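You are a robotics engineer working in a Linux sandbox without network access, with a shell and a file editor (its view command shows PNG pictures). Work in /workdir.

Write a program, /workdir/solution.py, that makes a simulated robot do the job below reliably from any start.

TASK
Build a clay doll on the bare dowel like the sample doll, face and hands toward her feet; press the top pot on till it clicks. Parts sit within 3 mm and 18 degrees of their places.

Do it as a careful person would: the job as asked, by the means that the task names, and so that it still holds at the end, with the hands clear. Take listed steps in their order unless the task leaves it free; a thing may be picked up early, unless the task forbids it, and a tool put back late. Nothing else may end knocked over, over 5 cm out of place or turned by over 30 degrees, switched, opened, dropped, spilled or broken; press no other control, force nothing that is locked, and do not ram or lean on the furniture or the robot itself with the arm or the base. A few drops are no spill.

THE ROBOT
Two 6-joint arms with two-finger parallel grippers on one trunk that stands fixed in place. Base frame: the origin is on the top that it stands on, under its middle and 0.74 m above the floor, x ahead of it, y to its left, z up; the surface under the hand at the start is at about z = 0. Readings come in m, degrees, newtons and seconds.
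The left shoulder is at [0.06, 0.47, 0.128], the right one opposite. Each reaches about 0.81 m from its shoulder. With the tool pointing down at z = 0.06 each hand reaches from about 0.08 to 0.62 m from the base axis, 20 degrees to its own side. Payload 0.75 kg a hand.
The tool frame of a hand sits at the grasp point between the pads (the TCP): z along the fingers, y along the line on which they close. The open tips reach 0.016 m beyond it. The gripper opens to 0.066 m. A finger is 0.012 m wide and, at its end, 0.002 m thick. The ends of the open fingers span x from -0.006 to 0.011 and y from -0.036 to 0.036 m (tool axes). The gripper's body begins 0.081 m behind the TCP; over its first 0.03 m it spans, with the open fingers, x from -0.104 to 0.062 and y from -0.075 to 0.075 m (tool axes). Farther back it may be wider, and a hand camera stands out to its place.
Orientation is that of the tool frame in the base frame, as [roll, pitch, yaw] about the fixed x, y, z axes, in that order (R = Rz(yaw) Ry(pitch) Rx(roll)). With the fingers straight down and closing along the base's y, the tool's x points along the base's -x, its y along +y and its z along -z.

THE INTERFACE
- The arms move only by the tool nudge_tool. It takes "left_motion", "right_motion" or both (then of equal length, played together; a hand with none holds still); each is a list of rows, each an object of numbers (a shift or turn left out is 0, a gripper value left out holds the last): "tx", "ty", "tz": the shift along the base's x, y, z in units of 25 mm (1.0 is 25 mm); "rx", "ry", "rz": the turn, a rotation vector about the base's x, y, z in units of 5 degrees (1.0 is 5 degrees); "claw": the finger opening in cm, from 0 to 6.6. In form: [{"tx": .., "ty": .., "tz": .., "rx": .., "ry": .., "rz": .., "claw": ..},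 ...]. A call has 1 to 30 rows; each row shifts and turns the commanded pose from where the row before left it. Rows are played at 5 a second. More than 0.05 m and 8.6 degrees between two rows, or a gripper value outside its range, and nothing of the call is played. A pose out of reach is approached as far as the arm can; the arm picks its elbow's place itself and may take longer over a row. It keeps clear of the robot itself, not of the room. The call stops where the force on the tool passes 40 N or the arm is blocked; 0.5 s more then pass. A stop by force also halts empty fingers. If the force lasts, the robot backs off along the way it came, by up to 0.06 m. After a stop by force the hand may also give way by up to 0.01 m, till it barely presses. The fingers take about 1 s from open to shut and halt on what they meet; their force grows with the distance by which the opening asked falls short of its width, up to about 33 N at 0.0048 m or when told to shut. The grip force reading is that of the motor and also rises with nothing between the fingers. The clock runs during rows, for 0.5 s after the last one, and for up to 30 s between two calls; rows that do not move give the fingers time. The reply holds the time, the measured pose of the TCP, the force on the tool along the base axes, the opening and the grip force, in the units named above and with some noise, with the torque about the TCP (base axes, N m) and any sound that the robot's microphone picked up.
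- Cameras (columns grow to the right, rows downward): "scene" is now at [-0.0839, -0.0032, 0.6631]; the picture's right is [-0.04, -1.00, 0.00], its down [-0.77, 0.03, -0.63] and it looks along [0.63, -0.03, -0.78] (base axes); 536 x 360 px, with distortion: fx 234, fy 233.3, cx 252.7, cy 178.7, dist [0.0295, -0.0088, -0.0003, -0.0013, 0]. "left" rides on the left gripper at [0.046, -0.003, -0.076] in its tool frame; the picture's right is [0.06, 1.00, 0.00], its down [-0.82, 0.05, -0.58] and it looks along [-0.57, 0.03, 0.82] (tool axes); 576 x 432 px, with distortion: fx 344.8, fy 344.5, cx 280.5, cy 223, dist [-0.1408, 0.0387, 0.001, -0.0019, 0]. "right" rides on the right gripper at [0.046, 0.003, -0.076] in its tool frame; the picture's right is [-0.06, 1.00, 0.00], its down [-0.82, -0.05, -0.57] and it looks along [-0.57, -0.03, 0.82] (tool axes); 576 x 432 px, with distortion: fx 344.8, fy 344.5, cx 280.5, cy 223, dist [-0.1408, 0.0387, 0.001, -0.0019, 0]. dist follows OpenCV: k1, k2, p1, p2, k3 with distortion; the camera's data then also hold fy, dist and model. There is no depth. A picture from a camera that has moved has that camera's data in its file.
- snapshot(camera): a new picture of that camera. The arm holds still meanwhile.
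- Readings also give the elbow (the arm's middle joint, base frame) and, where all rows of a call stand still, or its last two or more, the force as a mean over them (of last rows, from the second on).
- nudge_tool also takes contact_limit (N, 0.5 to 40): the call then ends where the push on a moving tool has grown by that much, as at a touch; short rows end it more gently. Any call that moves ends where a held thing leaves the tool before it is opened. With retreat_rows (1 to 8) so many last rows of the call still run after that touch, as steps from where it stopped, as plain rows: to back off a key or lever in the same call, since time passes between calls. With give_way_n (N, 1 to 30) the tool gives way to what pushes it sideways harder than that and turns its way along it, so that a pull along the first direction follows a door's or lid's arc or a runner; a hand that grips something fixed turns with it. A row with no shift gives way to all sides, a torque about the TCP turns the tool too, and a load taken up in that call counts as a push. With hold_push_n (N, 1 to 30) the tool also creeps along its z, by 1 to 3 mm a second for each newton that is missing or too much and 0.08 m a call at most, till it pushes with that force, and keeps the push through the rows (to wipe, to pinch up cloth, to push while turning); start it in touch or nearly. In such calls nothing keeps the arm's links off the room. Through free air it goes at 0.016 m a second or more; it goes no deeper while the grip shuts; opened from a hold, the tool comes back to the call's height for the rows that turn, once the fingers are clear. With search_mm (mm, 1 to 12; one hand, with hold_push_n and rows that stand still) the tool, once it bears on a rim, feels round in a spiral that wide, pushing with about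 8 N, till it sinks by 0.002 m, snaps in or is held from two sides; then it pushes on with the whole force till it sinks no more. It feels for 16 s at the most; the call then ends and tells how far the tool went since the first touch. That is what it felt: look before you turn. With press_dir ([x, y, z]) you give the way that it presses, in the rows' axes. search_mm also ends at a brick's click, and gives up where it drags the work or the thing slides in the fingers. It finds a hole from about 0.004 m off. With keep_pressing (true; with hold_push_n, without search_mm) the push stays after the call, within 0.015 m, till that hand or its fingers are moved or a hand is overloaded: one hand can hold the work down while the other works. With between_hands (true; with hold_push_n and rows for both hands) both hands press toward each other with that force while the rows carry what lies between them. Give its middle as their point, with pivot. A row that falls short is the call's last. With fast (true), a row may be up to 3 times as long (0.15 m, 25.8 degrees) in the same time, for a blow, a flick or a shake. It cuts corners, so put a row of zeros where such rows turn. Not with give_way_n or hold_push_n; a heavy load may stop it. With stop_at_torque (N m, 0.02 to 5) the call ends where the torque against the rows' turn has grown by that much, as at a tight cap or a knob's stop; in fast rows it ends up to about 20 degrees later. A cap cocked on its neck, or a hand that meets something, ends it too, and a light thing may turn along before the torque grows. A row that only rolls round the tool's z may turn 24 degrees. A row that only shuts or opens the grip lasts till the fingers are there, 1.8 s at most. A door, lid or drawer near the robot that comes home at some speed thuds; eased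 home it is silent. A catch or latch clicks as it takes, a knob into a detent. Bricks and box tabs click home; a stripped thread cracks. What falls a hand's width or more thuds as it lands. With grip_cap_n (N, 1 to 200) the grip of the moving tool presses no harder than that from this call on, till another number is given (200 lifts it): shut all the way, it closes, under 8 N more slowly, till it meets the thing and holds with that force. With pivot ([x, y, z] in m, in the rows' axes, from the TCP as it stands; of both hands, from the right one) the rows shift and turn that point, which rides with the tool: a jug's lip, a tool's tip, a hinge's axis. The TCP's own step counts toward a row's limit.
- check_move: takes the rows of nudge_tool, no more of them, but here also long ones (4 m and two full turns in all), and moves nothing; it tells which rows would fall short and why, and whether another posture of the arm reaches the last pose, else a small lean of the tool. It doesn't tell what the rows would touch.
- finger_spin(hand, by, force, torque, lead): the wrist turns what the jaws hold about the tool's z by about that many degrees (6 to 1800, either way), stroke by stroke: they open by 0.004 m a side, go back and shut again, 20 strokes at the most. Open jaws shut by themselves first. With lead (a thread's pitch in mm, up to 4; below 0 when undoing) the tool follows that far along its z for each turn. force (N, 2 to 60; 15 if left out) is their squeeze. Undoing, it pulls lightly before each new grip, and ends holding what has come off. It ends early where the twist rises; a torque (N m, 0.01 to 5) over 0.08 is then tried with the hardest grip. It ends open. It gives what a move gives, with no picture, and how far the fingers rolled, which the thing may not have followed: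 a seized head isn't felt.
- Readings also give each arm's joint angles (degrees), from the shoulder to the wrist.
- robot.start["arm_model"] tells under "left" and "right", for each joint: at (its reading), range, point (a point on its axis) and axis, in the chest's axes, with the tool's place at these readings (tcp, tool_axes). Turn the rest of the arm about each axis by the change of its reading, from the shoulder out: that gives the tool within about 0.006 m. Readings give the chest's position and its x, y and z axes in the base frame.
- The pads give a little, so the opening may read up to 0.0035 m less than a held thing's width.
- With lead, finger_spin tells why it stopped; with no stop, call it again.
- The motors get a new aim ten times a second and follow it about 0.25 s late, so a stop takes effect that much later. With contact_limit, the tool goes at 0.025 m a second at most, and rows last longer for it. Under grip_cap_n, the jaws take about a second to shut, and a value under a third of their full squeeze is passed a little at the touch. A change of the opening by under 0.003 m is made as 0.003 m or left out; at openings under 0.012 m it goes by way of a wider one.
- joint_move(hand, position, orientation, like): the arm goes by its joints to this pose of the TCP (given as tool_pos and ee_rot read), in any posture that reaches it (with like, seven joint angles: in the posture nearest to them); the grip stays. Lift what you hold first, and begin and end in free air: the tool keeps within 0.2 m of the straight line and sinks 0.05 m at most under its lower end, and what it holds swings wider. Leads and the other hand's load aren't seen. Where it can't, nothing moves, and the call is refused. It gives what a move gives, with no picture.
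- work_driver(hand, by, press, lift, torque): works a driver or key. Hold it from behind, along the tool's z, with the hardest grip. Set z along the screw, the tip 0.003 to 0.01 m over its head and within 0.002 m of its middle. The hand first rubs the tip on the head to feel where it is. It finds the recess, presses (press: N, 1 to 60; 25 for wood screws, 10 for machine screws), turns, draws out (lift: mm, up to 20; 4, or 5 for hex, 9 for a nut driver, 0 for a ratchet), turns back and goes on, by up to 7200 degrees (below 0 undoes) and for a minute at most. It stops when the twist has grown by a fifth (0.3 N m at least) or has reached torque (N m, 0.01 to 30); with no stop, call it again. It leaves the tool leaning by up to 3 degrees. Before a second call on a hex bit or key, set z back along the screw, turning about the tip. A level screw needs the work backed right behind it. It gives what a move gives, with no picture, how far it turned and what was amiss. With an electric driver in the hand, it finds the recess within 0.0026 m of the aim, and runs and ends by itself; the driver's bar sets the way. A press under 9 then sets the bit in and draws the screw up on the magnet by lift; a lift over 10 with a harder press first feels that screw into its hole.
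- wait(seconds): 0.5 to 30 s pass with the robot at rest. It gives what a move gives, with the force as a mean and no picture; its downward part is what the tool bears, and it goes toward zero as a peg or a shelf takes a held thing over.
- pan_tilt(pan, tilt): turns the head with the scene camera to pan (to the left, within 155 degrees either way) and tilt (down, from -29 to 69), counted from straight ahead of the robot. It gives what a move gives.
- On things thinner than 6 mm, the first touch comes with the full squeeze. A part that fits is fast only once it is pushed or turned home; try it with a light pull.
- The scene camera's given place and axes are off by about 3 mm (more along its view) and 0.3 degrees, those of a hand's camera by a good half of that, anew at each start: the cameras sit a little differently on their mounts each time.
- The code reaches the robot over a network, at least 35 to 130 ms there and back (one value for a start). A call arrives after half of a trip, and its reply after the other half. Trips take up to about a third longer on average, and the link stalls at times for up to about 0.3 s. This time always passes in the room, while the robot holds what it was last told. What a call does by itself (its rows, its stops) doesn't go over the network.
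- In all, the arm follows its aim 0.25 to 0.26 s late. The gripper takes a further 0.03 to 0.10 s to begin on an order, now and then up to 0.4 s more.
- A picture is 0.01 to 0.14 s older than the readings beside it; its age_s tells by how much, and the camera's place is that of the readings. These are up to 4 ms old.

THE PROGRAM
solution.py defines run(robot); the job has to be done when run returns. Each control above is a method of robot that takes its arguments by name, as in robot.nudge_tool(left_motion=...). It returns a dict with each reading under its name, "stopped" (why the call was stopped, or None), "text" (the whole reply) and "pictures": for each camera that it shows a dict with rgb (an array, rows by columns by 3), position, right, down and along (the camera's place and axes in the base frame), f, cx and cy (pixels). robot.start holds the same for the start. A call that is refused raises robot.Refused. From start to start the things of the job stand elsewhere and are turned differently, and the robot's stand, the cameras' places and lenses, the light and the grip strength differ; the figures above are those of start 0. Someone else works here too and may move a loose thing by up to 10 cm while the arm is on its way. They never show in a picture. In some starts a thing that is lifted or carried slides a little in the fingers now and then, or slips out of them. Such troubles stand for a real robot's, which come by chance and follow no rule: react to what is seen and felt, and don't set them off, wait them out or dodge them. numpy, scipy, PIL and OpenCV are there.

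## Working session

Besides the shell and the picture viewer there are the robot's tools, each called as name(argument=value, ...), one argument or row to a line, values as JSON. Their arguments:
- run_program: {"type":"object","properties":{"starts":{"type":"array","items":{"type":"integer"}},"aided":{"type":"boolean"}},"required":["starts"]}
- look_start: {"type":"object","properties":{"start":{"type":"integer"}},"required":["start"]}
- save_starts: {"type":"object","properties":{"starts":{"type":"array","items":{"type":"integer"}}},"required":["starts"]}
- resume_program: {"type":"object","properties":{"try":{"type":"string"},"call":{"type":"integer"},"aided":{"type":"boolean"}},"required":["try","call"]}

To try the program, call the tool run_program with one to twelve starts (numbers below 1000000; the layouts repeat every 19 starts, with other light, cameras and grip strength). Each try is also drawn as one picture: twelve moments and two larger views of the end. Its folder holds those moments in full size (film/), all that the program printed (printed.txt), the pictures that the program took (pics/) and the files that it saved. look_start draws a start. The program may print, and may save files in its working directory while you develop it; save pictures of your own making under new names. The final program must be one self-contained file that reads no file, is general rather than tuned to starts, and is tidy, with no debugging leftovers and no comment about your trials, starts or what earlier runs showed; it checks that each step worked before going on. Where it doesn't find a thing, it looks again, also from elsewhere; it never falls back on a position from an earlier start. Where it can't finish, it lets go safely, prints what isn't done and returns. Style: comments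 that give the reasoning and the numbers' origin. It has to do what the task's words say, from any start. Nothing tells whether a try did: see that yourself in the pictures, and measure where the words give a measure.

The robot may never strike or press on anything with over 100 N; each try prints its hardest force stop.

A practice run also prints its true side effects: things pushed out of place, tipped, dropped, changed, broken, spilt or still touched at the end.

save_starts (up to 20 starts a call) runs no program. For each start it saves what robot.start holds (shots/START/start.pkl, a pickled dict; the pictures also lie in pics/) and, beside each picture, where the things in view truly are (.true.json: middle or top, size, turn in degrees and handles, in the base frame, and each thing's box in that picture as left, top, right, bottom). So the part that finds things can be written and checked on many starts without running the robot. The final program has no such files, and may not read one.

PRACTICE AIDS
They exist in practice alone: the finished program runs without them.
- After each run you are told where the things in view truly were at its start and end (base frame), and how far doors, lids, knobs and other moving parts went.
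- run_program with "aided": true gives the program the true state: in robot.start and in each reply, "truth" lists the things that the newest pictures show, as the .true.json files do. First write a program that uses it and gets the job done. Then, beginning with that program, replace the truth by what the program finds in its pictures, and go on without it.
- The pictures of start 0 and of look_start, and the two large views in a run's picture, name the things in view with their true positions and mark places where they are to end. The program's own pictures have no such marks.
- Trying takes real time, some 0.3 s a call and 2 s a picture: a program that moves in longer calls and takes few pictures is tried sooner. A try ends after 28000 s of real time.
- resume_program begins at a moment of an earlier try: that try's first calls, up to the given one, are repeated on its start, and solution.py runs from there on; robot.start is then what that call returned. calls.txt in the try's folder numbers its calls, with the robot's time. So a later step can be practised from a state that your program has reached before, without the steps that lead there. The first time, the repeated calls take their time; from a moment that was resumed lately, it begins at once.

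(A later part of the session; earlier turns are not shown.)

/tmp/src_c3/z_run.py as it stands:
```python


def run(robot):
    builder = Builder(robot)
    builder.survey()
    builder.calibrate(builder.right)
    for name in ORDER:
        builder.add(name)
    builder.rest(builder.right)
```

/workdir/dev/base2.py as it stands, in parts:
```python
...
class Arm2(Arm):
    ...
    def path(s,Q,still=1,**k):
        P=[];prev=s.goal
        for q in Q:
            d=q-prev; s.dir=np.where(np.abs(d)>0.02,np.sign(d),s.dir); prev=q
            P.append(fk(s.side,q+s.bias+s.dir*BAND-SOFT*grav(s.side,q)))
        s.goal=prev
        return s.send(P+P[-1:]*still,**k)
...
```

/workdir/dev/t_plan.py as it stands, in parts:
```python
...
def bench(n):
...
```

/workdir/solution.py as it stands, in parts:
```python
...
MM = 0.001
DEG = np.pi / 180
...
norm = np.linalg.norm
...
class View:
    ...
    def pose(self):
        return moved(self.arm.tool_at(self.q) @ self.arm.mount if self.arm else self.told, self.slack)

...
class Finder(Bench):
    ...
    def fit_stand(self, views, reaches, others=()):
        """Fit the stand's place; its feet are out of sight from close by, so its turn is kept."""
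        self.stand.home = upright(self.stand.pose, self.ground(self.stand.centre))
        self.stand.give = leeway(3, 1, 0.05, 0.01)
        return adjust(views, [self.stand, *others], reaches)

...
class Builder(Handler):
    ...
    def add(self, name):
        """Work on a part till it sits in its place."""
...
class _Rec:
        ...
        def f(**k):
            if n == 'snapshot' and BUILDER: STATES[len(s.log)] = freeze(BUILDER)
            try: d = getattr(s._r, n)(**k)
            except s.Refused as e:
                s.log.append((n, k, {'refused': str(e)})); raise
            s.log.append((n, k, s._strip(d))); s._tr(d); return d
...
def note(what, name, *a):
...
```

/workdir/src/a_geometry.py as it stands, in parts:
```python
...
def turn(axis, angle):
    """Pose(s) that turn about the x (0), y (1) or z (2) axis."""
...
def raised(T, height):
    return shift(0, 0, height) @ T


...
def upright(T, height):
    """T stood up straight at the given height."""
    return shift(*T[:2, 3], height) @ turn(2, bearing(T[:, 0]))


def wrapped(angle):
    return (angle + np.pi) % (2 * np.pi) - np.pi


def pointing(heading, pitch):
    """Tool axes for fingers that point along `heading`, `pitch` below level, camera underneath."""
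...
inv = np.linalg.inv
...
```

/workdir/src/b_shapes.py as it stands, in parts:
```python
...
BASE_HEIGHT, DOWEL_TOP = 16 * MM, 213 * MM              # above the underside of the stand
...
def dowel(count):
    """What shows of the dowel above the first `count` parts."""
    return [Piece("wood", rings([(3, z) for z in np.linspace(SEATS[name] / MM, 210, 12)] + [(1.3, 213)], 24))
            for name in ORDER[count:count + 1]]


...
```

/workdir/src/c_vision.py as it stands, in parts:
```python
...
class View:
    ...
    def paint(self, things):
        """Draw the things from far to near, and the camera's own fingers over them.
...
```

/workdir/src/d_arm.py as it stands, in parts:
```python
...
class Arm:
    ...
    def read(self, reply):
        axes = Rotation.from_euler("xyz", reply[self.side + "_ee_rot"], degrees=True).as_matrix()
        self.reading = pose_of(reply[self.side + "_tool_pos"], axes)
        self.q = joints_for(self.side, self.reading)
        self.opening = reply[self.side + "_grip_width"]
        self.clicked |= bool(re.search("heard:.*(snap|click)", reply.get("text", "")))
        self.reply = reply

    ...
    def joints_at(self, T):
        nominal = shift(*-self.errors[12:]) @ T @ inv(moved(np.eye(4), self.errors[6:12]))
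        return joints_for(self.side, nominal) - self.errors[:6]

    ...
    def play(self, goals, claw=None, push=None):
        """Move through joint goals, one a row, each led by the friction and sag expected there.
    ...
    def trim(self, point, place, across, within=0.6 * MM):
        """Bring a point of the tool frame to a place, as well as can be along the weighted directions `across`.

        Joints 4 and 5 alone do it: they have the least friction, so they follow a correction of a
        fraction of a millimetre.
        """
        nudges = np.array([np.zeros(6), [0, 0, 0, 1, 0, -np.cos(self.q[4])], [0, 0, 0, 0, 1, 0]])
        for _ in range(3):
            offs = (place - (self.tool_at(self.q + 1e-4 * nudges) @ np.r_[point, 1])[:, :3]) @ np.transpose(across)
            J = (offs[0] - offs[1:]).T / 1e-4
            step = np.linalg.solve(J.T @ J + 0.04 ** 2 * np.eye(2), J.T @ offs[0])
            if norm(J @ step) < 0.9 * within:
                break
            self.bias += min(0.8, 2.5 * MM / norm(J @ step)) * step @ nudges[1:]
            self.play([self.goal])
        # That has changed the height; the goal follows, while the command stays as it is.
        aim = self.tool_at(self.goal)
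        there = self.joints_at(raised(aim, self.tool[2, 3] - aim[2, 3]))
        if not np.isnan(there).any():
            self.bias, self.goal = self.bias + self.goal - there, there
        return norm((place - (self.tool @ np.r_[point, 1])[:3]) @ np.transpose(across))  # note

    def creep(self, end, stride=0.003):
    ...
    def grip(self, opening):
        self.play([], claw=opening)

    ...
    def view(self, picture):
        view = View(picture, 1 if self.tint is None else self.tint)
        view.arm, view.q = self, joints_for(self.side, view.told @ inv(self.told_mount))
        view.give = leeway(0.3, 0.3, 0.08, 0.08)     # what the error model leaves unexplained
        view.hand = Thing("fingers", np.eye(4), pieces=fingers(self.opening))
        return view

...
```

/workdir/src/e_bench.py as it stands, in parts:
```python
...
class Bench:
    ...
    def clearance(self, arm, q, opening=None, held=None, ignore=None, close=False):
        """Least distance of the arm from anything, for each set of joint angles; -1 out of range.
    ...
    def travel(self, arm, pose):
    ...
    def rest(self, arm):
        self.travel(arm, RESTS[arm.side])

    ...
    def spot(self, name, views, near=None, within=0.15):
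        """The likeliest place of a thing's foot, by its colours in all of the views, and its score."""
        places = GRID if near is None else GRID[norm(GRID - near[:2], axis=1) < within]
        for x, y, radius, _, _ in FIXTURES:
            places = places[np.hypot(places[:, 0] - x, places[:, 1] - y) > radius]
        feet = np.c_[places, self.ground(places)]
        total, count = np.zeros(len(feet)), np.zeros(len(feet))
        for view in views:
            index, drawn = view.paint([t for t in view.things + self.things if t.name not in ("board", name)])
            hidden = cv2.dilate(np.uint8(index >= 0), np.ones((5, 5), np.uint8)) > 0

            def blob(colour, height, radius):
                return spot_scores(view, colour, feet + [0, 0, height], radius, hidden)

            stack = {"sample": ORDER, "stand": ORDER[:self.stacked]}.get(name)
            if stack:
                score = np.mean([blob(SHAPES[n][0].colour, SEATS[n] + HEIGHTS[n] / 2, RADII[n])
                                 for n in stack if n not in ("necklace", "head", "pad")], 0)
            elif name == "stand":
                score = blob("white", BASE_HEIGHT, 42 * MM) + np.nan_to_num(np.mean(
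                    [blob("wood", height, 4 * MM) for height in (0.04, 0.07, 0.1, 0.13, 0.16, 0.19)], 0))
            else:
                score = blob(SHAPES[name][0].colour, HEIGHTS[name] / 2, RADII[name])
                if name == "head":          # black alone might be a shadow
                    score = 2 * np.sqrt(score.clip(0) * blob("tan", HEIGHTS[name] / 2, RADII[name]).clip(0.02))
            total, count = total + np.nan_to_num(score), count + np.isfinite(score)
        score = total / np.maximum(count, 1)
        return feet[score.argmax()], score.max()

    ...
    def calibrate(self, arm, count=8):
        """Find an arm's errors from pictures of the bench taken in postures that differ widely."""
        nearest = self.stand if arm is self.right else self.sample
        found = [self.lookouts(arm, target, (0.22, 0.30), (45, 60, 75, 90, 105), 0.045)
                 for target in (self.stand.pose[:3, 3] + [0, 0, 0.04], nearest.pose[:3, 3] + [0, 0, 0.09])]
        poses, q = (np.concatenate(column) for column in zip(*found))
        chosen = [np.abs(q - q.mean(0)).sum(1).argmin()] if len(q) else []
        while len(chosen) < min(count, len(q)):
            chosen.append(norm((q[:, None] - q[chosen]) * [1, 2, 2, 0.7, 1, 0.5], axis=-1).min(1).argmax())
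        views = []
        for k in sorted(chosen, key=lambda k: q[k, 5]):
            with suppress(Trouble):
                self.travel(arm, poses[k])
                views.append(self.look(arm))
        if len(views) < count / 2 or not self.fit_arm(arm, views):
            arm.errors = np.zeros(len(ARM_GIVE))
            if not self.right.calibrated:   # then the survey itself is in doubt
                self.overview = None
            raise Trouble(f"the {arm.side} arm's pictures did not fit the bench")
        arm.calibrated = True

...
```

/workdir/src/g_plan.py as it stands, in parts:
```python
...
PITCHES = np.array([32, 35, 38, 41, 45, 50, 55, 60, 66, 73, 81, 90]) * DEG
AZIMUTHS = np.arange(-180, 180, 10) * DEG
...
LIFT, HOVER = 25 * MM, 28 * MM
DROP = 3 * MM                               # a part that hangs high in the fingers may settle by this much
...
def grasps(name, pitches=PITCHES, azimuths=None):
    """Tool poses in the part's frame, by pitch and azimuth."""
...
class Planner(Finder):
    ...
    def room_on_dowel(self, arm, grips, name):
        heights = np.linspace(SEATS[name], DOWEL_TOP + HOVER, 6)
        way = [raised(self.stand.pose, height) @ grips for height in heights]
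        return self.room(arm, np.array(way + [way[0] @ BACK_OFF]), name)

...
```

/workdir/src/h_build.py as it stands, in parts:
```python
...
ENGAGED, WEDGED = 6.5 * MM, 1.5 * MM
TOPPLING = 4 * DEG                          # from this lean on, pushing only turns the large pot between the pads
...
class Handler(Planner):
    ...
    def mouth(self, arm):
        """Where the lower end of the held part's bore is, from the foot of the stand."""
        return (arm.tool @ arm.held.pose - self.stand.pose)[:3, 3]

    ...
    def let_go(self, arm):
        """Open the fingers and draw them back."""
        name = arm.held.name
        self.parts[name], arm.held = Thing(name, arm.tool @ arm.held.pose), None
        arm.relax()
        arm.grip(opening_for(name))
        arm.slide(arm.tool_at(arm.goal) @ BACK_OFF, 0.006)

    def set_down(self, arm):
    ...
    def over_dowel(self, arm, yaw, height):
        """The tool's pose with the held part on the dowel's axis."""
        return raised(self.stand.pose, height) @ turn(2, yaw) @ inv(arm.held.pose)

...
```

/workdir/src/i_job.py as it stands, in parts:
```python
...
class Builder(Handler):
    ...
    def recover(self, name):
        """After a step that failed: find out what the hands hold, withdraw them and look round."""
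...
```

```bash
cd /workdir && cat src/h_build.py src/i_job.py src/z_run.py dev/tail.py dev/build.sh
```

```text
# ---------------------------------------------------------------------------------- handling
# Where to try the bore's mouth, in mm along and across the hand's heading.  The dowel's cone guides it
# in from 2.5 mm off.  The camera is least sure of the distance, and puts the dowel about 1 mm too far out.
AIMS = [(-1, 0), (-3.2, 0), (1.2, 0), (-1, 2.5), (-1, -2.5), (-5.5, 0), (3.5, 0)]
SNUG, TOP = ORDER[-2:]                      # the large pot is a friction fit, the small one snaps on
# How far a part must be on to stay there: past the 3 mm cone and the bore's chamfer, or wedged on half the cone.
ENGAGED, WEDGED = 6.5 * MM, 1.5 * MM
TOPPLING = 4 * DEG                          # from this lean on, pushing only turns the large pot between the pads
# Pushes in newtons: more than the joints' friction; less than topples the large pot between the pads;
# less than the grip holds; and, since some three quarters of a push reach the part, short of the stop at 40 N.
TIGHT, FIRM, GRIPPED, HARDEST = 7, 15, 33, 47


class Handler(Planner):
    """Takes a part, threads it on the dowel and presses it home."""

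    def mouth(self, arm):
        """Where the lower end of the held part's bore is, from the foot of the stand."""
        return (arm.tool @ arm.held.pose - self.stand.pose)[:3, 3]

    def on_dowel(self, arm):
        """Whether the held part would stay on the dowel without the hand."""
        mouth, wedges = self.mouth(arm), arm.held.name == SNUG and arm.lean < 7 * DEG
        return norm(mouth[:2]) < 7 * MM and DOWEL_TOP - mouth[2] > (WEDGED if wedges else ENGAGED)

    def sight_part(self, arm, part):
        """A look from where the hand now is takes out what is left of the arm's errors."""
        view = self.look(arm)
        view.give = np.full(6, 1e-6)
        part.home, part.give = part.pose, leeway(2, 0.7, 0.05, 3) if tilt_of(part.pose) < DEG else leeway(2, 2, 2, 3)
        share = refit([view], part, (14, 8, 5, 3, 2))
        note("near", part.name, part, share, [view])
        if share < 0.35:
            part.pose = part.home
            raise Trouble(f"the {part.name} is no longer where it was")

    def approach(self, arm, part, grip):
        """Bring the open hand before a part; False if the robot would not let it go on from there."""
        self.engage(arm)
        arm.grip(opening_for(part.name))
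        self.shunned.append((arm, part.pose @ grip))    # till it has worked
        # Things may be moved meanwhile, so the hand looks again before it comes down among them.
        above = raised(part.pose @ grip @ BACK_OFF, LIFT)
        if self.clearance(arm, arm.joints_at(above[None]))[0] > ENOUGH:
            self.travel(arm, above)
            self.sight_part(arm, copy(part))
        self.travel(arm, part.pose @ grip @ BACK_OFF)
        self.sight_part(arm, part)
        return arm.may_reach(part.pose @ grip)

    def grasp(self, arm, part, grip):
        name, target = part.name, part.pose @ grip
        for short in (18 * MM, 5 * MM, 0):
            arm.creep(target @ shift(0, 0, -short), 0.004)
        arm.trim(np.zeros(3), target[:3, 3], [target[:3, 1], [0, 0, 1], np.cross(target[:3, 1], [0, 0, 0.5])])
        note("at", name, step_to(target, arm.tool))
        if norm(step_to(target, arm.tool)[:3]) > 6 * MM:
            arm.take_rest()
            raise Trouble(f"the hand did not get to the {name}")
        arm.grip(0)
        note("gripped", name, arm.opening)
        if not arm.feels(name):
            raise Trouble(f"the fingers missed the {name}")
        arm.held = Thing(name, inv(arm.tool) @ part.pose, TAKEN if tilt_of(part.pose) < DEG else SLID / 3)
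        arm.held.pose[1, 3] = inv(grip)[1, 3]           # the fingers have centred it
        del self.parts[name], self.shunned[-1]

    def pick(self, part):
        for _ in range(6):
            arm, grip = self.choose(part)
            note("chose", part.name, arm.side, np.arcsin(-grip[2, 2]) / DEG, bearing((part.pose @ grip)[:, 2]) / DEG)
            if self.approach(arm, part, grip):
                break
        else:
            raise Trouble(f"the {part.name} is too near the robot")
        self.grasp(arm, part, grip)
        arm.creep(raised(part.pose @ grip, LIFT), 0.005)
        self.measure_held(arm, self.look(arm))

    def let_go(self, arm):
        """Open the fingers and draw them back."""
        name = arm.held.name
        self.parts[name], arm.held = Thing(name, arm.tool @ arm.held.pose), None
        arm.relax()
        arm.grip(opening_for(name))
        arm.slide(arm.tool_at(arm.goal) @ BACK_OFF, 0.006)

    def set_down(self, arm):
        held = arm.held
        place, _ = self.staging(arm, held, inv(held.pose), self.final_grasps(held.name))
        if place is None:
            raise Trouble(f"no place to put the {held.name} down")
        note("staging", held.name, place[:3, 3] / MM)
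        self.travel(arm, raised(place, LIFT) @ inv(held.pose))
        with suppress(Trouble):             # a part that is hard to make out is put down all the same
            self.measure_held(arm, self.look(arm))
        for height in (10 * MM, 3 * MM, -1.5 * MM):
            arm.creep(raised(place, height) @ inv(held.pose))
        self.let_go(arm)

    def sight_dowel(self, arm, views):
        """Take a picture, and measure in it and the earlier `views` both the held part and the dowel."""
        view, before = self.look(arm), self.stand.pose
        self.measure_held(arm, view)
        if not view.lookup(view.inside, view.project(before[:3, 3] + [0, 0, DOWEL_TOP - 6 * MM]), False):
            return                          # under a tall part the tip comes into the picture only later
        view.things = view.things + [Thing(arm.held.name, view.pose @ inv(arm.mount) @ arm.held.pose)]
        view.give = leeway(0.1, 0.1, 0.03, 0.03)
        # A fit may catch only one side of so thin a rod, so it is begun from several places.
        best = 0, before
        for aside in (0, 2, -2, 4, -4, 6, -6, 9, -9, 12, -12):
            if best[0] < 0.6:
                self.stand.pose, view.slack = shift(*aside * MM * view.pose[:2, 0], 0) @ before, np.zeros(6)
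                share = self.fit_stand([view], (8, 5, 3, 2))[self.stand]
                best = max(best, (share, self.stand.pose), key=lambda pair: pair[0])
        if best[0] < 0.3:
            self.stand.pose, self.stand_known = before, False
            raise Trouble("the dowel is not where it was")
        views.append(view)
        self.stand.pose = best[1]
        share = self.fit_stand(views, (8, 5, 3, 2, 2))[self.stand]
        note("dowel", "stand", self.stand, share, [view])
        note("alone", "stand", best[0])

    def over_dowel(self, arm, yaw, height):
        """The tool's pose with the held part on the dowel's axis."""
        return raised(self.stand.pose, height) @ turn(2, yaw) @ inv(arm.held.pose)

    def enter(self, arm, yaw):
        """Bring the held part's bore over the tip of the dowel; False if it will not go on."""
        name, views = arm.held.name, []
        self.travel(arm, self.over_dowel(arm, yaw, DOWEL_TOP + HOVER))
        self.sight_dowel(arm, views)
        # The thin dowel shows its distance only when it is seen from both sides.
        for aside in (-25 * MM, 25 * MM):
            pose = self.over_dowel(arm, yaw, DOWEL_TOP + 17 * MM) @ shift(0, aside, 0)
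            if self.clearance(arm, arm.joints_at(pose[None]))[0] > 2 * ENOUGH:
                arm.creep(pose, 0.008)
                self.sight_dowel(arm, views)
        for along, across in AIMS:
            offset = (turn(2, bearing(self.over_dowel(arm, yaw, 0)[:, 1])) @ [across * MM, -along * MM, 0, 0])[:3]
            for above in (18 * MM, 12 * MM):
                arm.creep(shift(*offset) @ self.over_dowel(arm, yaw, DOWEL_TOP + above), 0.006)
            self.sight_dowel(arm, views)
            if not self.passes_down(arm, yaw):
                return False
            line, place = shift(*offset) @ self.over_dowel(arm, yaw, DOWEL_TOP), self.stand.pose[:3, 3] + offset
            for above, within in ((10 * MM, 0.5 * MM), (5 * MM, 0.8 * MM)):
                arm.slide(raised(line, above), 0.002)
                off = arm.trim(arm.held.pose[:3, 3], place, np.eye(3)[:2], within)
                note("centred", name, off, self.mouth(arm)[2] - DOWEL_TOP, tilt_of(arm.tool @ arm.held.pose) / DEG)
            if self.sink(arm, line):
                self.stand.pose = shift(*offset) @ self.stand.pose
                return True
            arm.slide(raised(line, 12 * MM), 0.004, 0)
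        return False

    def sink(self, arm, line):
        """Lower the held part from `line`, its pose level with the tip; True if it goes on.

        It is pushed lightly while it may be resting on the tip, and firmly once the cone is inside.
        """
        snug = arm.held.name == SNUG
        inside = np.array([0.5, 2] if snug else [1, 4]) * MM
        arm.slide(raised(line, -4 * MM), 0.0015)
        for _ in range(12):
            depth = DOWEL_TOP - self.mouth(arm)[2]
            most = np.interp(depth, inside, [3, FIRM])
            if arm.push >= most:
                break
            arm.bear_down(raised(line, -np.clip(depth, 2 * MM, ENGAGED) - 4 * MM), most, 0.0015)
            self.measure_held(arm, self.look(arm))
            mouth = self.mouth(arm)
            note("entered", arm.held.name, self.mouth(arm) - [0, 0, DOWEL_TOP], arm.push * MM, tilt_of(arm.tool @ arm.held.pose) / DEG * MM)
            if arm.lean > (TOPPLING if snug else 10 * DEG) or norm(mouth[:2]) > 7 * MM or mouth[2] < DOWEL_TOP - ENGAGED:
                break
        return self.on_dowel(arm)

    def lower(self, arm, yaw):
        """Guide the held part down the dowel till it is seated or sits tight; long steps while it runs freely."""
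        name, seat = arm.held.name, SEATS[arm.held.name]
        goal = self.mouth(arm)[2]
        for _ in range(40):
            height = self.mouth(arm)[2]
            if height < seat + 2.5 * MM or arm.push >= FIRM or (name == SNUG and arm.lean > TOPPLING):
                break
            free = arm.push < TIGHT and height - goal < 5 * MM
            step = np.clip(height - seat - 6 * MM, 8 * MM, 25 * MM) if free else 5 * MM
            goal = max(seat - 2 * MM, min(goal, height - step))
            arm.bear_down(self.over_dowel(arm, yaw, goal), FIRM, 0.004)
            note("down", name, goal, self.mouth(arm) - [0, 0, goal], arm.push)
            if not free and self.measure_held(arm, self.look(arm)) > 2 * MM and not self.passes_down(arm, yaw):
                break

    def snap_on(self, arm):
        """Press the top pot on till it clicks; it does so only when upright, and the grip keeps it so."""
        while not arm.clicked and arm.push < GRIPPED and self.mouth(arm)[2] > SEATS[TOP] - 3 * MM:
            arm.play([arm.goal] * 3, push=min(arm.push + 3, GRIPPED))
            note("snap", TOP, self.mouth(arm) / MM, arm.push, arm.reply[arm.side + "_contact_force"], float(arm.clicked))

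    def press(self, part, most):
        """Push a part down with the fingertips on its top, one on either side of the dowel."""
        name, seat, tips = part.name, SEATS[part.name], FINGER[0] * MM
        arm, pose = self.fingertips(part)
        self.engage(arm)
        self.travel(arm, raised(self.stand.pose, part.pose[2, 3] - self.stand.pose[2, 3] + 15 * MM) @ pose @ BACK_OFF)
        self.sight_part(arm, part)
        arm.grip((17.5 if name == TOP else 13) * MM)    # on the small pot's rim, which runs from 7.5 to 10.5 mm out
        top = (part.pose @ [0, 0, HEIGHTS[name], 1])[:3]
        start = top - self.stand.pose[:3, 3] - [0, 0, HEIGHTS[name]]
        line = shift(*start) @ self.stand.pose @ pose
        for above in (15 * MM, 9 * MM, 4 * MM):
            arm.creep(raised(line, above), 0.004)
        off = arm.trim(tips, top, np.eye(3)[:2])

        def level():
            return (arm.tool @ np.r_[tips, 1] - self.stand.pose[:, 3])[2] - HEIGHTS[name]

        # A part that leans is brought upright on its way down.
        first, lean = start[2], np.r_[top[:2] - part.pose[:2, 3], 0]
        note("pressing", name, arm.side, np.arcsin(-pose[2, 2]) / DEG, off / MM, lean / MM, first / MM)
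        for _ in range(40):
            before, force = level(), arm.push
            goal = max(before - 5 * MM, seat - 6 * MM)
            arm.bear_down(raised(shift(*-lean * ramp(first - before, 0, 8 * MM)) @ line, goal - first), most, 0.002)
            note("pressed", name, level() / MM, arm.push, arm.reply[arm.side + "_contact_force"], ((arm.tool @ np.r_[tips, 1])[:2] - self.stand.pose[:2, 3]) / MM, float(arm.clicked))
            stalled = level() > before - 0.3 * MM
            home = arm.clicked if name == TOP else stalled and level() < seat + 2.5 * MM and force > TIGHT
            if home or (stalled and force >= most) or level() < seat - 9 * MM:
                break
        arm.relax()
        arm.slide(raised(arm.tool, 10 * MM), 0.003)
        arm.grip(opening_for(name))
        arm.slide(arm.tool_at(arm.goal) @ BACK_OFF, 0.008)

    def turn_on_dowel(self, part, angle):
        """Grip a seated part again and turn it about the dowel, as far towards `angle` as there is room."""
        self.dress_stand(without=part.name)
        self.parts[part.name] = part
        arm, grip, turns = self.turning_grip(part, angle)
        note("turning", part.name, arm.side, bearing(turns[-1][:, 0]) / DEG, np.arcsin(-grip[2, 2]) / DEG)
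        if not self.approach(arm, part, grip):
            raise Trouble(f"the {part.name} is too near the robot")
        self.grasp(arm, part, grip)
        arm.play(arm.joints_at(arm.tool_at(arm.goal) @ arm.held.pose @ turns @ inv(arm.held.pose)))
        self.let_go(arm)


# --------------------------------------------------------------------------------------- job
# Checked against tighter limits than the task's 3 mm and 18 degrees, to leave room for measuring errors.
TOO_HIGH, TOO_TURNED = 2.5 * MM, 9 * DEG
PATIENCE = 10                               # troubles with one part before giving up


class Builder(Handler):
    """Decides from the state of the work what to do next, and gets out of trouble."""

    presses = turns = fumbles = 0           # corrections for the part in work; troubles with the present grip of it

    def advance(self, name):
        """Take the next step with a part; True once it is seen to sit in its place."""
        holder = next((arm for arm in self.arms if arm.held), None)
        if not self.overview:
            self.survey()
        self.dress_stand()
        if holder:
            self.thread(holder)
        elif not self.stand_known:
            self.check_stand()
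        elif self.threaded:
            return self.settle(name)
        else:
            self.refresh()
            self.fumbles = 0
            self.pick(self.locate(name))
        return False

    def thread(self, arm):
        """Put the held part on the dowel, or else down for a better grip."""
        yaw = self.heading_on_dowel(arm) if self.stand_known and self.fumbles < 2 else None
        for each in self.arms:
            each.clicked = False
        if yaw is None or not self.enter(arm, yaw):
            self.fumbles = 2
            return self.set_down(arm)
        self.threaded = True
        self.lower(arm, yaw)
        if arm.held.name == TOP:
            self.snap_on(arm)
        self.let_go(arm)

    def misplacement(self, part):
        return step_to(raised(self.stand.pose, SEATS[part.name]), part.pose)

    def settle(self, name):
        """Look how the parts sit on the dowel, and put right what is amiss; True if nothing is."""
        facing = [each for each in ORDER[:self.stacked + 1] if each in FACING]
        views = self.check_stand() if facing else []
        middle = self.stand.pose[:3, 3] + [0, 0, np.clip(self.parts[name].centre[2], SEATS[name], DOWEL_TOP)]
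        views += self.inspect(self.right, middle, (0.17, 0.23), 1 if views else 2, (45, 55, 70))
        part = self.find_on_dowel(name, views) if views else None
        if part is None:
            self.threaded = False
            del self.parts[name]
            raise Trouble(f"the {name} is not on the dowel")
        self.parts[name] = part
        note("rel", name, self.misplacement(part) / np.repeat([MM, DEG], 3))
        # The parts turn freely, so any jolt of the stand may have spun one that sat well before.
        for each in facing:
            seen = part if each == name else self.find_on_dowel(each, views)
            if seen is None:
                raise Trouble(f"the {each} could not be made out")
            height, yaw = self.misplacement(seen)[[2, 5]]
            note("yaw", each, yaw / DEG)
            if abs(yaw) > TOO_TURNED + min(self.turns, 5) * DEG and height < 2 * TOO_HIGH:
                self.turns += 1
                self.turn_on_dowel(seen, -yaw)
                return False
        unpressed = not (self.right.clicked or self.left.clicked) if name == TOP else name == SNUG and not self.presses
        if not unpressed and self.misplacement(part)[2] < TOO_HIGH + min(self.presses, 1) * MM:
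            return True
        if self.presses == 6:
            raise GiveUp(f"the {name} did not " + ("click" if unpressed else "go all the way down"))
        self.presses += 1
        if self.presses == 3 and self.misplacement(part)[2] > DOWEL_TOP - SEATS[name] - 2 * ENGAGED and name != TOP:
            self.threaded = False           # it is jammed askew on the tip: take it off and begin again
            self.fumbles = 0
            self.pick(part)
        else:
            self.press(part, min(GRIPPED + 5 * self.presses, HARDEST) if name == TOP else HARDEST)
        return False

    def recover(self, name):
        """After a step that failed: find out what the hands hold, withdraw them and look round."""
        for arm in self.arms:
            arm.play([arm.goal] * 3, push=0)            # time for the fingers to close on nothing
            if arm.held and (self.threaded or not arm.feels(name) or self.on_dowel(arm)):
                # What leaves the hand near the dowel may have landed on it.
                self.threaded = norm(self.mouth(arm)[:2]) < 20 * MM
                self.let_go(arm)
                if not self.threaded:
                    x, y = self.parts[name].centre[:2]
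                    self.parts[name] = Thing(name, shift(x, y, self.ground(np.array([x, y]))))
            elif not arm.held and arm.opening < opening_for(name) - 3 * MM:
                arm.grip(opening_for(name))
            with suppress(Trouble):
                if arm.tool[2, 3] < 0.28:
                    arm.slide(raised(arm.tool, 0.06))
        for arm in self.arms:
            self.rest(arm)
        if self.overview:
            self.refresh()

    def add(self, name):
        """Work on a part till it sits in its place."""
        troubles, shaken, self.presses, self.turns, self.shunned = 0, False, 0, 0, []
        for _ in range(6 * PATIENCE):
            try:
                if shaken:
                    self.recover(name)
                shaken = False
                if self.advance(name):
                    self.stacked, self.threaded = self.stacked + 1, False
                    return
            except Trouble as trouble:
                note("TROUBLE", name, str(trouble))
                troubles, shaken, self.fumbles = troubles + 1, True, self.fumbles + 1
                if troubles == PATIENCE:
                    raise GiveUp(trouble) from None
                print(f"Trying again, since {trouble}.")
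        raise GiveUp(f"the {name} would not go into its place")

    def withdraw(self):
        """Put down whatever is still held, and take both hands away from the work."""
        for arm in self.arms:
            for _ in range(3):
                with suppress(Trouble):
                    if arm.held:
                        self.recover(arm.held.name)
                    if arm.held:
                        self.set_down(arm)
                    self.rest(arm)
                    break


class GiveUp(Exception):
    """The job cannot be finished."""


def run(robot):
    builder = Builder(robot)
    try:
        for name in ORDER:
            builder.add(name)
        print("The doll is built, and the top pot has clicked.")
    except GiveUp as reason:
        print(f"Stopped, since {reason}. Not in place: {', '.join(ORDER[builder.stacked:])}.")
    finally:
        builder.withdraw()


# ---- development wrapper (not part of the final program)
import pickle as _pickle, traceback as _tb, time as _time
np.set_printoptions(precision=2, suppress=True, linewidth=200)
class _Rec:
    def __init__(s, r):
        s._r = r; s.start = r.start; s.Refused = r.Refused; s.log = [('start', {}, s._strip(r.start))]; s.truth = {}
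        s._tr(r.start)
    def _tr(s, d):
        for t in d.get('truth') or []: s.truth[t['name']] = t
    def _strip(s, d):
        d = dict(d); d['pictures'] = {k: {a: b for a, b in p.items() if a != 'rgb'} for k, p in (d.get('pictures') or {}).items()}; return d
    def __getattr__(s, n):
        def f(**k):
            if n == 'snapshot' and BUILDER: STATES[len(s.log)] = freeze(BUILDER)
            try: d = getattr(s._r, n)(**k)
            except s.Refused as e:
                s.log.append((n, k, {'refused': str(e)})); raise
            s.log.append((n, k, s._strip(d))); s._tr(d); return d
        return f
_TN = {'doll skirt':'skirt','doll frill':'frill','doll bodice':'bodice','doll necklace':'necklace','doll head':'head','pot pad':'pad','large water pot':'large pot','small water pot':'small pot','doll stand':'stand','sample doll':'sample'}
def _overlay(v, name, s=1.0):
    im = cv2.resize((255*np.clip(v.rgb[:,:,::-1]/2.2,0,1)**.8).astype('u1'),None,fx=s,fy=s,interpolation=cv2.INTER_CUBIC); index, drawn = v.paint(v.things)
    for k,(t,p,c,l) in enumerate(drawn):
        if t.name in ('board','arm'): continue
        for u in v.outline(index,drawn,k)[1]: cv2.circle(im,(int((u[0]+.5)*s*16-8),int((u[1]+.5)*s*16-8)),12,(0,255,0) if p.colour not in('green','teal') else (255,0,255),-1,cv2.LINE_AA,4)
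    return im[::-1,::-1].copy() if v.f > 300 else im
def _f(x):
    if isinstance(x, str): return x
    x = np.asarray(x, float)
    return '%.2f' % x if x.ndim == 0 else '[' + ' '.join('%.1f' % y for y in x) + ']'
def note(what, name, *a):
    k = len(REC.log) - 1; out = []
    if a and isinstance(a[0], Thing):
        t, share, views = a[:3]; arm = a[3] if len(a) > 3 else None
        P = arm.tool @ t.pose if arm else t.pose
        out = ['%.2f' % share, _f(P[:3, 3] / MM), 'tilt %.1f yaw %.0f' % (tilt_of(P) / DEG, bearing(P[:, 0]) / DEG), 'moved', _f(step_to(t.home, t.pose) / np.repeat([MM, DEG], 3))]
        T = [x for n, x in REC.truth.items() if _TN.get(n) == name]
        if T: out += ['TRUE', _f(np.array(T[0]['centre']) / MM), 'tilt %d yaw %d' % (T[0]['tilt'], (T[0]['yaw'] + 90) % 360 - 180)]
        DUMP.append((k, what, name, t.pose, t.home, [(v.k, v.side, v.tint, v.pose, [(x.name, x.pose) for x in v.things if x.name in SHAPES]) for v in views], arm and arm.tool))
        for i, v in enumerate(views):
            w = copy(v); w.things = [x for x in v.things if x.name != t.name] + [t]
            cv2.imwrite('n%03d_%s_%s%d.jpg' % (k, what, name.replace(' ', ''), i), _overlay(w, name))
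    elif what == 'at': out = [_f(a[0] / np.repeat([MM, DEG], 3))]
    elif what in ('gripped', 'entered'): out = [_f(x if isinstance(x, str) else np.asarray(x) / MM) for x in a]
    elif what in ('centred', 'down'): out = [_f(np.asarray(x) / MM) for x in a[:-1]] + [_f(a[-1])]
    else: out = [_f(x) for x in a]
    with open('notes.txt', 'a') as f: f.write(' '.join([str(k), what, name] + out) + '\n')
_run = run
DUMP = []
_view = Arm.view
def _view2(arm, picture):
    v = _view(arm, picture); v.k, v.side, v.tint = len(REC.log) - 1, arm.side, arm.tint; return v
Arm.view = _view2
def run(robot):
    global REC
    REC = r = _Rec(robot); t = _time.process_time()
    try: _run(r)
    except Exception: print(_tb.format_exc()[-400:])
    finally: _pickle.dump(r.log, open('log.pkl', 'wb')); _pickle.dump(DUMP, open('dump.pkl', 'wb')); _pickle.dump(STATES, open('states.pkl', 'wb'))
    print('calls', len(r.log), 'cpu %.0f' % (_time.process_time() - t))
STATES = {}; BUILDER = None
_init = Bench.__init__
def _init2(s, robot):
    global BUILDER
    _init(s, robot); BUILDER = s
Bench.__init__ = _init2
def _ft(x):
    if isinstance(x, Thing): return ('T', x.name, x.pose.copy(), x.home.copy(), x.give)
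    if isinstance(x, dict): return {k: _ft(v) for k, v in x.items()}
    return x.copy() if isinstance(x, np.ndarray) else x
def _tt(x):
    if isinstance(x, tuple) and x[:1] == ('T',): t = Thing(x[1], x[2], x[4]); t.home = x[3]; return t
    if isinstance(x, dict): return {k: _tt(v) for k, v in x.items()}
    return x
def freeze(b):
    o = {s: _ft({k: v for k, v in getattr(b, s).__dict__.items() if k not in ('robot', 'reply')}) for s in ('right', 'left')}
    o['b'] = _ft({k: v for k, v in b.__dict__.items() if k not in ('robot', 'right', 'left', 'arms', 'overview', 'random', 'shunned')}); o['slack'] = b.overview and b.overview.slack
    return o
def restore(robot, blob):
    global BUILDER
    import base64, types
    o = _pickle.loads(base64.b64decode(blob)); b = Builder.__new__(Builder); b.__dict__.update(_tt(o['b'])); b.__dict__['shunned'] = []; b.robot = robot; b.random = np.random.default_rng(0)
    b.overview = types.SimpleNamespace(slack=o['slack']); b.arms = []
    for s in ('right', 'left'):
        a = Arm.__new__(Arm); a.__dict__.update(_tt(o[s])); a.robot = robot; a.reply = robot.start; setattr(b, s, a); b.arms.append(a)
    b.stand.pieces = doll(b.stacked) + dowel(b.stacked); BUILDER = b
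    return b
#!/bin/bash
# usage: build.sh [experiment file]   (default: the real job)
cd /workdir
cat src/[a-y]_*.py ${1:-src/z_run.py} dev/tail.py > solution.py
python3 -m py_compile solution.py && echo built
```

```bash
cd /workdir && cp -r src src_bak7 && cat dev/sub.py && python3 - <<'E'
import sys; sys.path.insert(0,'dev')
import re
def sub(f,a,b):
    s=open(f).read(); assert s.count(a)==1,(f,a,s.count(a)); open(f,'w').write(s.replace(a,b))
sub('src/d_arm.py',"        return norm((place - (self.tool @ np.r_[point, 1])[:3]) @ np.transpose(across))  # note\n","")
sub('src/h_build.py',"off = arm.trim(arm.held.pose[:3, 3], place, np.eye(3)[:2], within)","arm.trim(arm.held.pose[:3, 3], place, np.eye(3)[:2], within)")
sub('src/h_build.py','note("centred", name, off, ','note("centred", name, norm((place - (arm.tool @ arm.held.pose)[:3, 3])[:2]), ')
sub('src/h_build.py',"off = arm.trim(tips, top, np.eye(3)[:2])","arm.trim(tips, top, np.eye(3)[:2])")
sub('src/h_build.py',"np.arcsin(-pose[2, 2]) / DEG, off / MM, lean","np.arcsin(-pose[2, 2]) / DEG, lean")
sub('src/h_build.py',"        share = self.fit_stand(views, (8, 5, 3, 2, 2))[self.stand]\n        note(\"dowel\", \"stand\", self.stand, share, [view])\n        note(\"alone\", \"stand\", best[0])\n","        self.fit_stand(views, (8, 5, 3, 2, 2))\n        note(\"dowel\", \"stand\", self.stand, best[0], [view])\n")
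E
cat > dev/final.sh <<'E'
#!/bin/bash
# the tidy program: sources without the note lines and without the wrapper
cd /workdir
cat src/0_doc.txt src/[a-y]_*.py src/z_run.py | grep -v '^ *note(' > solution.py
python3 -m py_compile solution.py && echo built final
awk 'length > 120 {print FILENAME": "FNR": "length}' solution.py
grep -n 'note' solution.py
python3 -m pyflakes solution.py 2>/dev/null
E
chmod +x dev/final.sh; python3 -c "import pyflakes" ; python3 -c "import pylint"; python3 -c "import pycodestyle"; touch src/0_doc.txt; dev/final.sh
```

```text
def sub(f,a,b,n=1):
    f='/workdir/src/'+f if '/' not in f else f
    s=open(f).read(); assert s.count(a)>=1,(f,a); assert n==0 or s.count(a)==n,(f,a,s.count(a)); open(f,'w').write(s.replace(a,b))
def between(f,a,b,new):
    f='/workdir/src/'+f; s=open(f).read(); i=s.index(a); j=s.index(b,i+1) if b else len(s); open(f,'w').write(s[:i]+new+s[j:])
built final
solution.py: 376: 125
solution.py: 932: 124
solution.py: 1393: 123
solution.py: 1487: 121
solution.py: 1490: 121
solution.py: 1721: 121Traceback (most recent call last):
  File "<string>", line 1, in <module>
    import pyflakes
ModuleNotFoundError: No module named 'pyflakes'
Traceback (most recent call last):
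  File "<string>", line 1, in <module>
    import pylint
ModuleNotFoundError: No module named 'pylint'
Traceback (most recent call last):
  File "<string>", line 1, in <module>
    import pycodestyle
ModuleNotFoundError: No module named 'pycodestyle'
```

```bash
cd /workdir && awk 'length > 120 {print FNR": "$0}' solution.py; cat > dev/unused.py <<'E'
import ast, re, collections, builtins
src=open('/workdir/solution.py').read(); tree=ast.parse(src)
loads=collections.Counter()
for n in ast.walk(tree):
    if isinstance(n,ast.Name) and isinstance(n.ctx,ast.Load): loads[n.id]+=1
    if isinstance(n,ast.Attribute) and isinstance(n.ctx,ast.Load): loads[n.attr]+=1
defs=set()
for n in ast.walk(tree):
    if isinstance(n,(ast.FunctionDef,ast.ClassDef)):
        defs.add(n.name)
        if not loads[n.name] and not n.name.startswith('__') and n.name!='run': print('unused def',n.name)
    if isinstance(n,ast.Attribute) and isinstance(n.ctx,ast.Store) and not loads[n.attr]: print('unused attr',n.attr,n.lineno)
    if isinstance(n,(ast.Import,ast.ImportFrom)):
        for a in n.names:
            defs.add(a.asname or a.name)
            if not loads[a.asname or a.name]: print('unused import',a.name)
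for n in tree.body:
    if isinstance(n,ast.Assign):
        for t in ast.walk(n):
            if isinstance(t,ast.Name) and isinstance(t.ctx,ast.Store):
                defs.add(t.id)
                if not loads[t.id]: print('unused global',t.id)
def fn(f,outer):
    st={t.id for t in ast.walk(f) if isinstance(t,ast.Name) and isinstance(t.ctx,ast.Store)}|{a.arg for g in ast.walk(f) if isinstance(g,(ast.FunctionDef,ast.Lambda)) for a in g.args.args+([g.args.vararg] if g.args.vararg else [])}|{h.name for h in ast.walk(f) if isinstance(h,ast.ExceptHandler) and h.name}
    ld={t.id for t in ast.walk(f) if isinstance(t,ast.Name) and isinstance(t.ctx,ast.Load)}
    for x in st-ld-{'_','self'}: print('unused local',f.name,x)
    for x in ld-st-defs-set(dir(builtins)): print('UNDEFINED',f.name,x)
for n in tree.body:
    if isinstance(n,ast.FunctionDef): fn(n,None)
    if isinstance(n,ast.ClassDef):
        for m in n.body:
            if isinstance(m,ast.FunctionDef): fn(m,n)
E
python3 dev/unused.py
```

```text
376:             shows &= ~np.isin(beyond, [j for j, (t, p, _, _) in enumerate(drawn) if t is thing and p.colour == piece.colour])
932:             steps = self.random.normal([0, 0, 0.14, 0, 0, 0], spread * np.array([0.05, 0.05, 0.08, 0.3, 0.3, 0.3]), (40, 6))
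1393:     return grasps(part.name, np.r_[PITCHES, np.arange(100, 390, 12) * DEG], AZIMUTHS if rolled else None).reshape(-1, 4, 4)
1487:         return self.room_on_dowel(arm, turn(2, np.array([yaw])) @ raised(inv(arm.held.pose), DROP), arm.held.name)[0] > 0
1490:         """Flat places with space for a part, 4 cm apart; the roomy ones in the middle of the right arm's field first."""
1721:             if arm.lean > (TOPPLING if snug else 10 * DEG) or norm(mouth[:2]) > 7 * MM or mouth[2] < DOWEL_TOP - ENGAGED:
unused def wrapped
unused local spot drawn
unused local enter name
```

```bash
cd /workdir && python3 - <<'E'
import sys; sys.path.insert(0,'dev')
from sub import *
sub('a_geometry.py','''def wrapped(angle):
    return (angle + np.pi) % (2 * np.pi) - np.pi


''','')
sub('c_vision.py','''            shows &= ~np.isin(beyond, [j for j, (t, p, _, _) in enumerate(drawn) if t is thing and p.colour == piece.colour])
''','''            alike = [j for j, (owner, p, _, _) in enumerate(drawn) if owner is thing and p.colour == piece.colour]
            shows &= ~np.isin(beyond, alike)
''')
sub('e_bench.py','''            steps = self.random.normal([0, 0, 0.14, 0, 0, 0], spread * np.array([0.05, 0.05, 0.08, 0.3, 0.3, 0.3]), (40, 6))
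''','''            scatter = spread * np.array([0.05, 0.05, 0.08, 0.3, 0.3, 0.3])
            steps = self.random.normal([0, 0, 0.14, 0, 0, 0], scatter, (40, 6))
''')
sub('e_bench.py','''            index, drawn = view.paint([t for t in view.things + self.things if t.name not in ("board", name)])''','''            index, _ = view.paint([t for t in view.things + self.things if t.name not in ("board", name)])''')
sub('g_plan.py','''    return grasps(part.name, np.r_[PITCHES, np.arange(100, 390, 12) * DEG], AZIMUTHS if rolled else None).reshape(-1, 4, 4)
''','''    pitches = np.r_[PITCHES, np.arange(100, 390, 12) * DEG]
    return grasps(part.name, pitches, AZIMUTHS if rolled else None).reshape(-1, 4, 4)
''')
sub('g_plan.py','''        return self.room_on_dowel(arm, turn(2, np.array([yaw])) @ raised(inv(arm.held.pose), DROP), arm.held.name)[0] > 0
''','''        grip = turn(2, yaw) @ raised(inv(arm.held.pose), DROP)
        return self.room_on_dowel(arm, grip[None], arm.held.name)[0] > 0
''')
sub('g_plan.py','Flat places with space for a part, 4 cm apart; the roomy ones in the middle of the right arm\'s field first.','Flat places with space for a part, 4 cm apart; roomy ones amid the right arm\'s field come first.')
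sub('h_build.py','''            if arm.lean > (TOPPLING if snug else 10 * DEG) or norm(mouth[:2]) > 7 * MM or mouth[2] < DOWEL_TOP - ENGAGED:
''','''            askew = arm.lean > (TOPPLING if snug else 10 * DEG) or norm(mouth[:2]) > 7 * MM
            if askew or mouth[2] < DOWEL_TOP - ENGAGED:
''')
sub('h_build.py','''        name, views = arm.held.name, []
        self.travel(arm, self.over_dowel(arm, yaw, DOWEL_TOP + HOVER))''','''        views = []
        self.travel(arm, self.over_dowel(arm, yaw, DOWEL_TOP + HOVER))''')
sub('h_build.py','note("centred", name,','note("centred", arm.held.name,')
sub('h_build.py','''    def sight_dowel(self, arm, views):''','''    def put_off(self, arm):
        """With no way to a free place, lower the held part where it is till something is about to touch."""
        way = arm.joints_at(np.array([raised(arm.tool, -depth) for depth in np.arange(0, 0.6, 4 * MM)]))
        arm.play(way[:np.argmin(self.clearance(arm, way, held=arm.held) > 0)])
        self.let_go(arm)

    def sight_dowel(self, arm, views):''')
sub('i_job.py','''            for _ in range(3):
                with suppress(Trouble):
                    if arm.held:
                        self.recover(arm.held.name)
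                    if arm.held:
                        self.set_down(arm)
                    self.rest(arm)
                    break
''','''            for way_down in (self.set_down, self.set_down, self.put_off):
                with suppress(Trouble):
                    if arm.held:
                        self.recover(arm.held.name)
                with suppress(Trouble):
                    if arm.held:
                        way_down(arm)
                    self.rest(arm)
                    break
''')
open('src/0_doc.txt','w').write('''"""Build the clay doll on the bare dowel, like the sample, and snap the top pot on.

The readings put the hands several millimetres and degrees off, while a bore has to meet the dowel
within 2.5 mm.  So everything is measured by fitting models of the things to edges in the pictures:

1. The scene camera finds the board, the two stands and the parts.  Each arm that is needed is then
   calibrated from its own camera's pictures of the bench.
2. Each part is measured from close by and taken with a grip that also leaves room on the way down
   the dowel.  If there is no such grip, it is first put down in a better place or turned upright.
3. The part in the hand and the tip of the dowel are measured in the same pictures; the part is
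   threaded on and guided down, the bodice and the head turned the way that the feet point.
4. New pictures check how it sits before the next part is taken: a part that stands high is pressed
   down, one that faces amiss is turned, and the top pot is pressed till its click is heard.

A step that fails raises Trouble; the hands then withdraw, the bench is looked at anew, and the work
goes on from what is found.
"""
''')
E
dev/final.sh; python3 dev/unused.py; dev/build.sh
```

```text
built final
built
```

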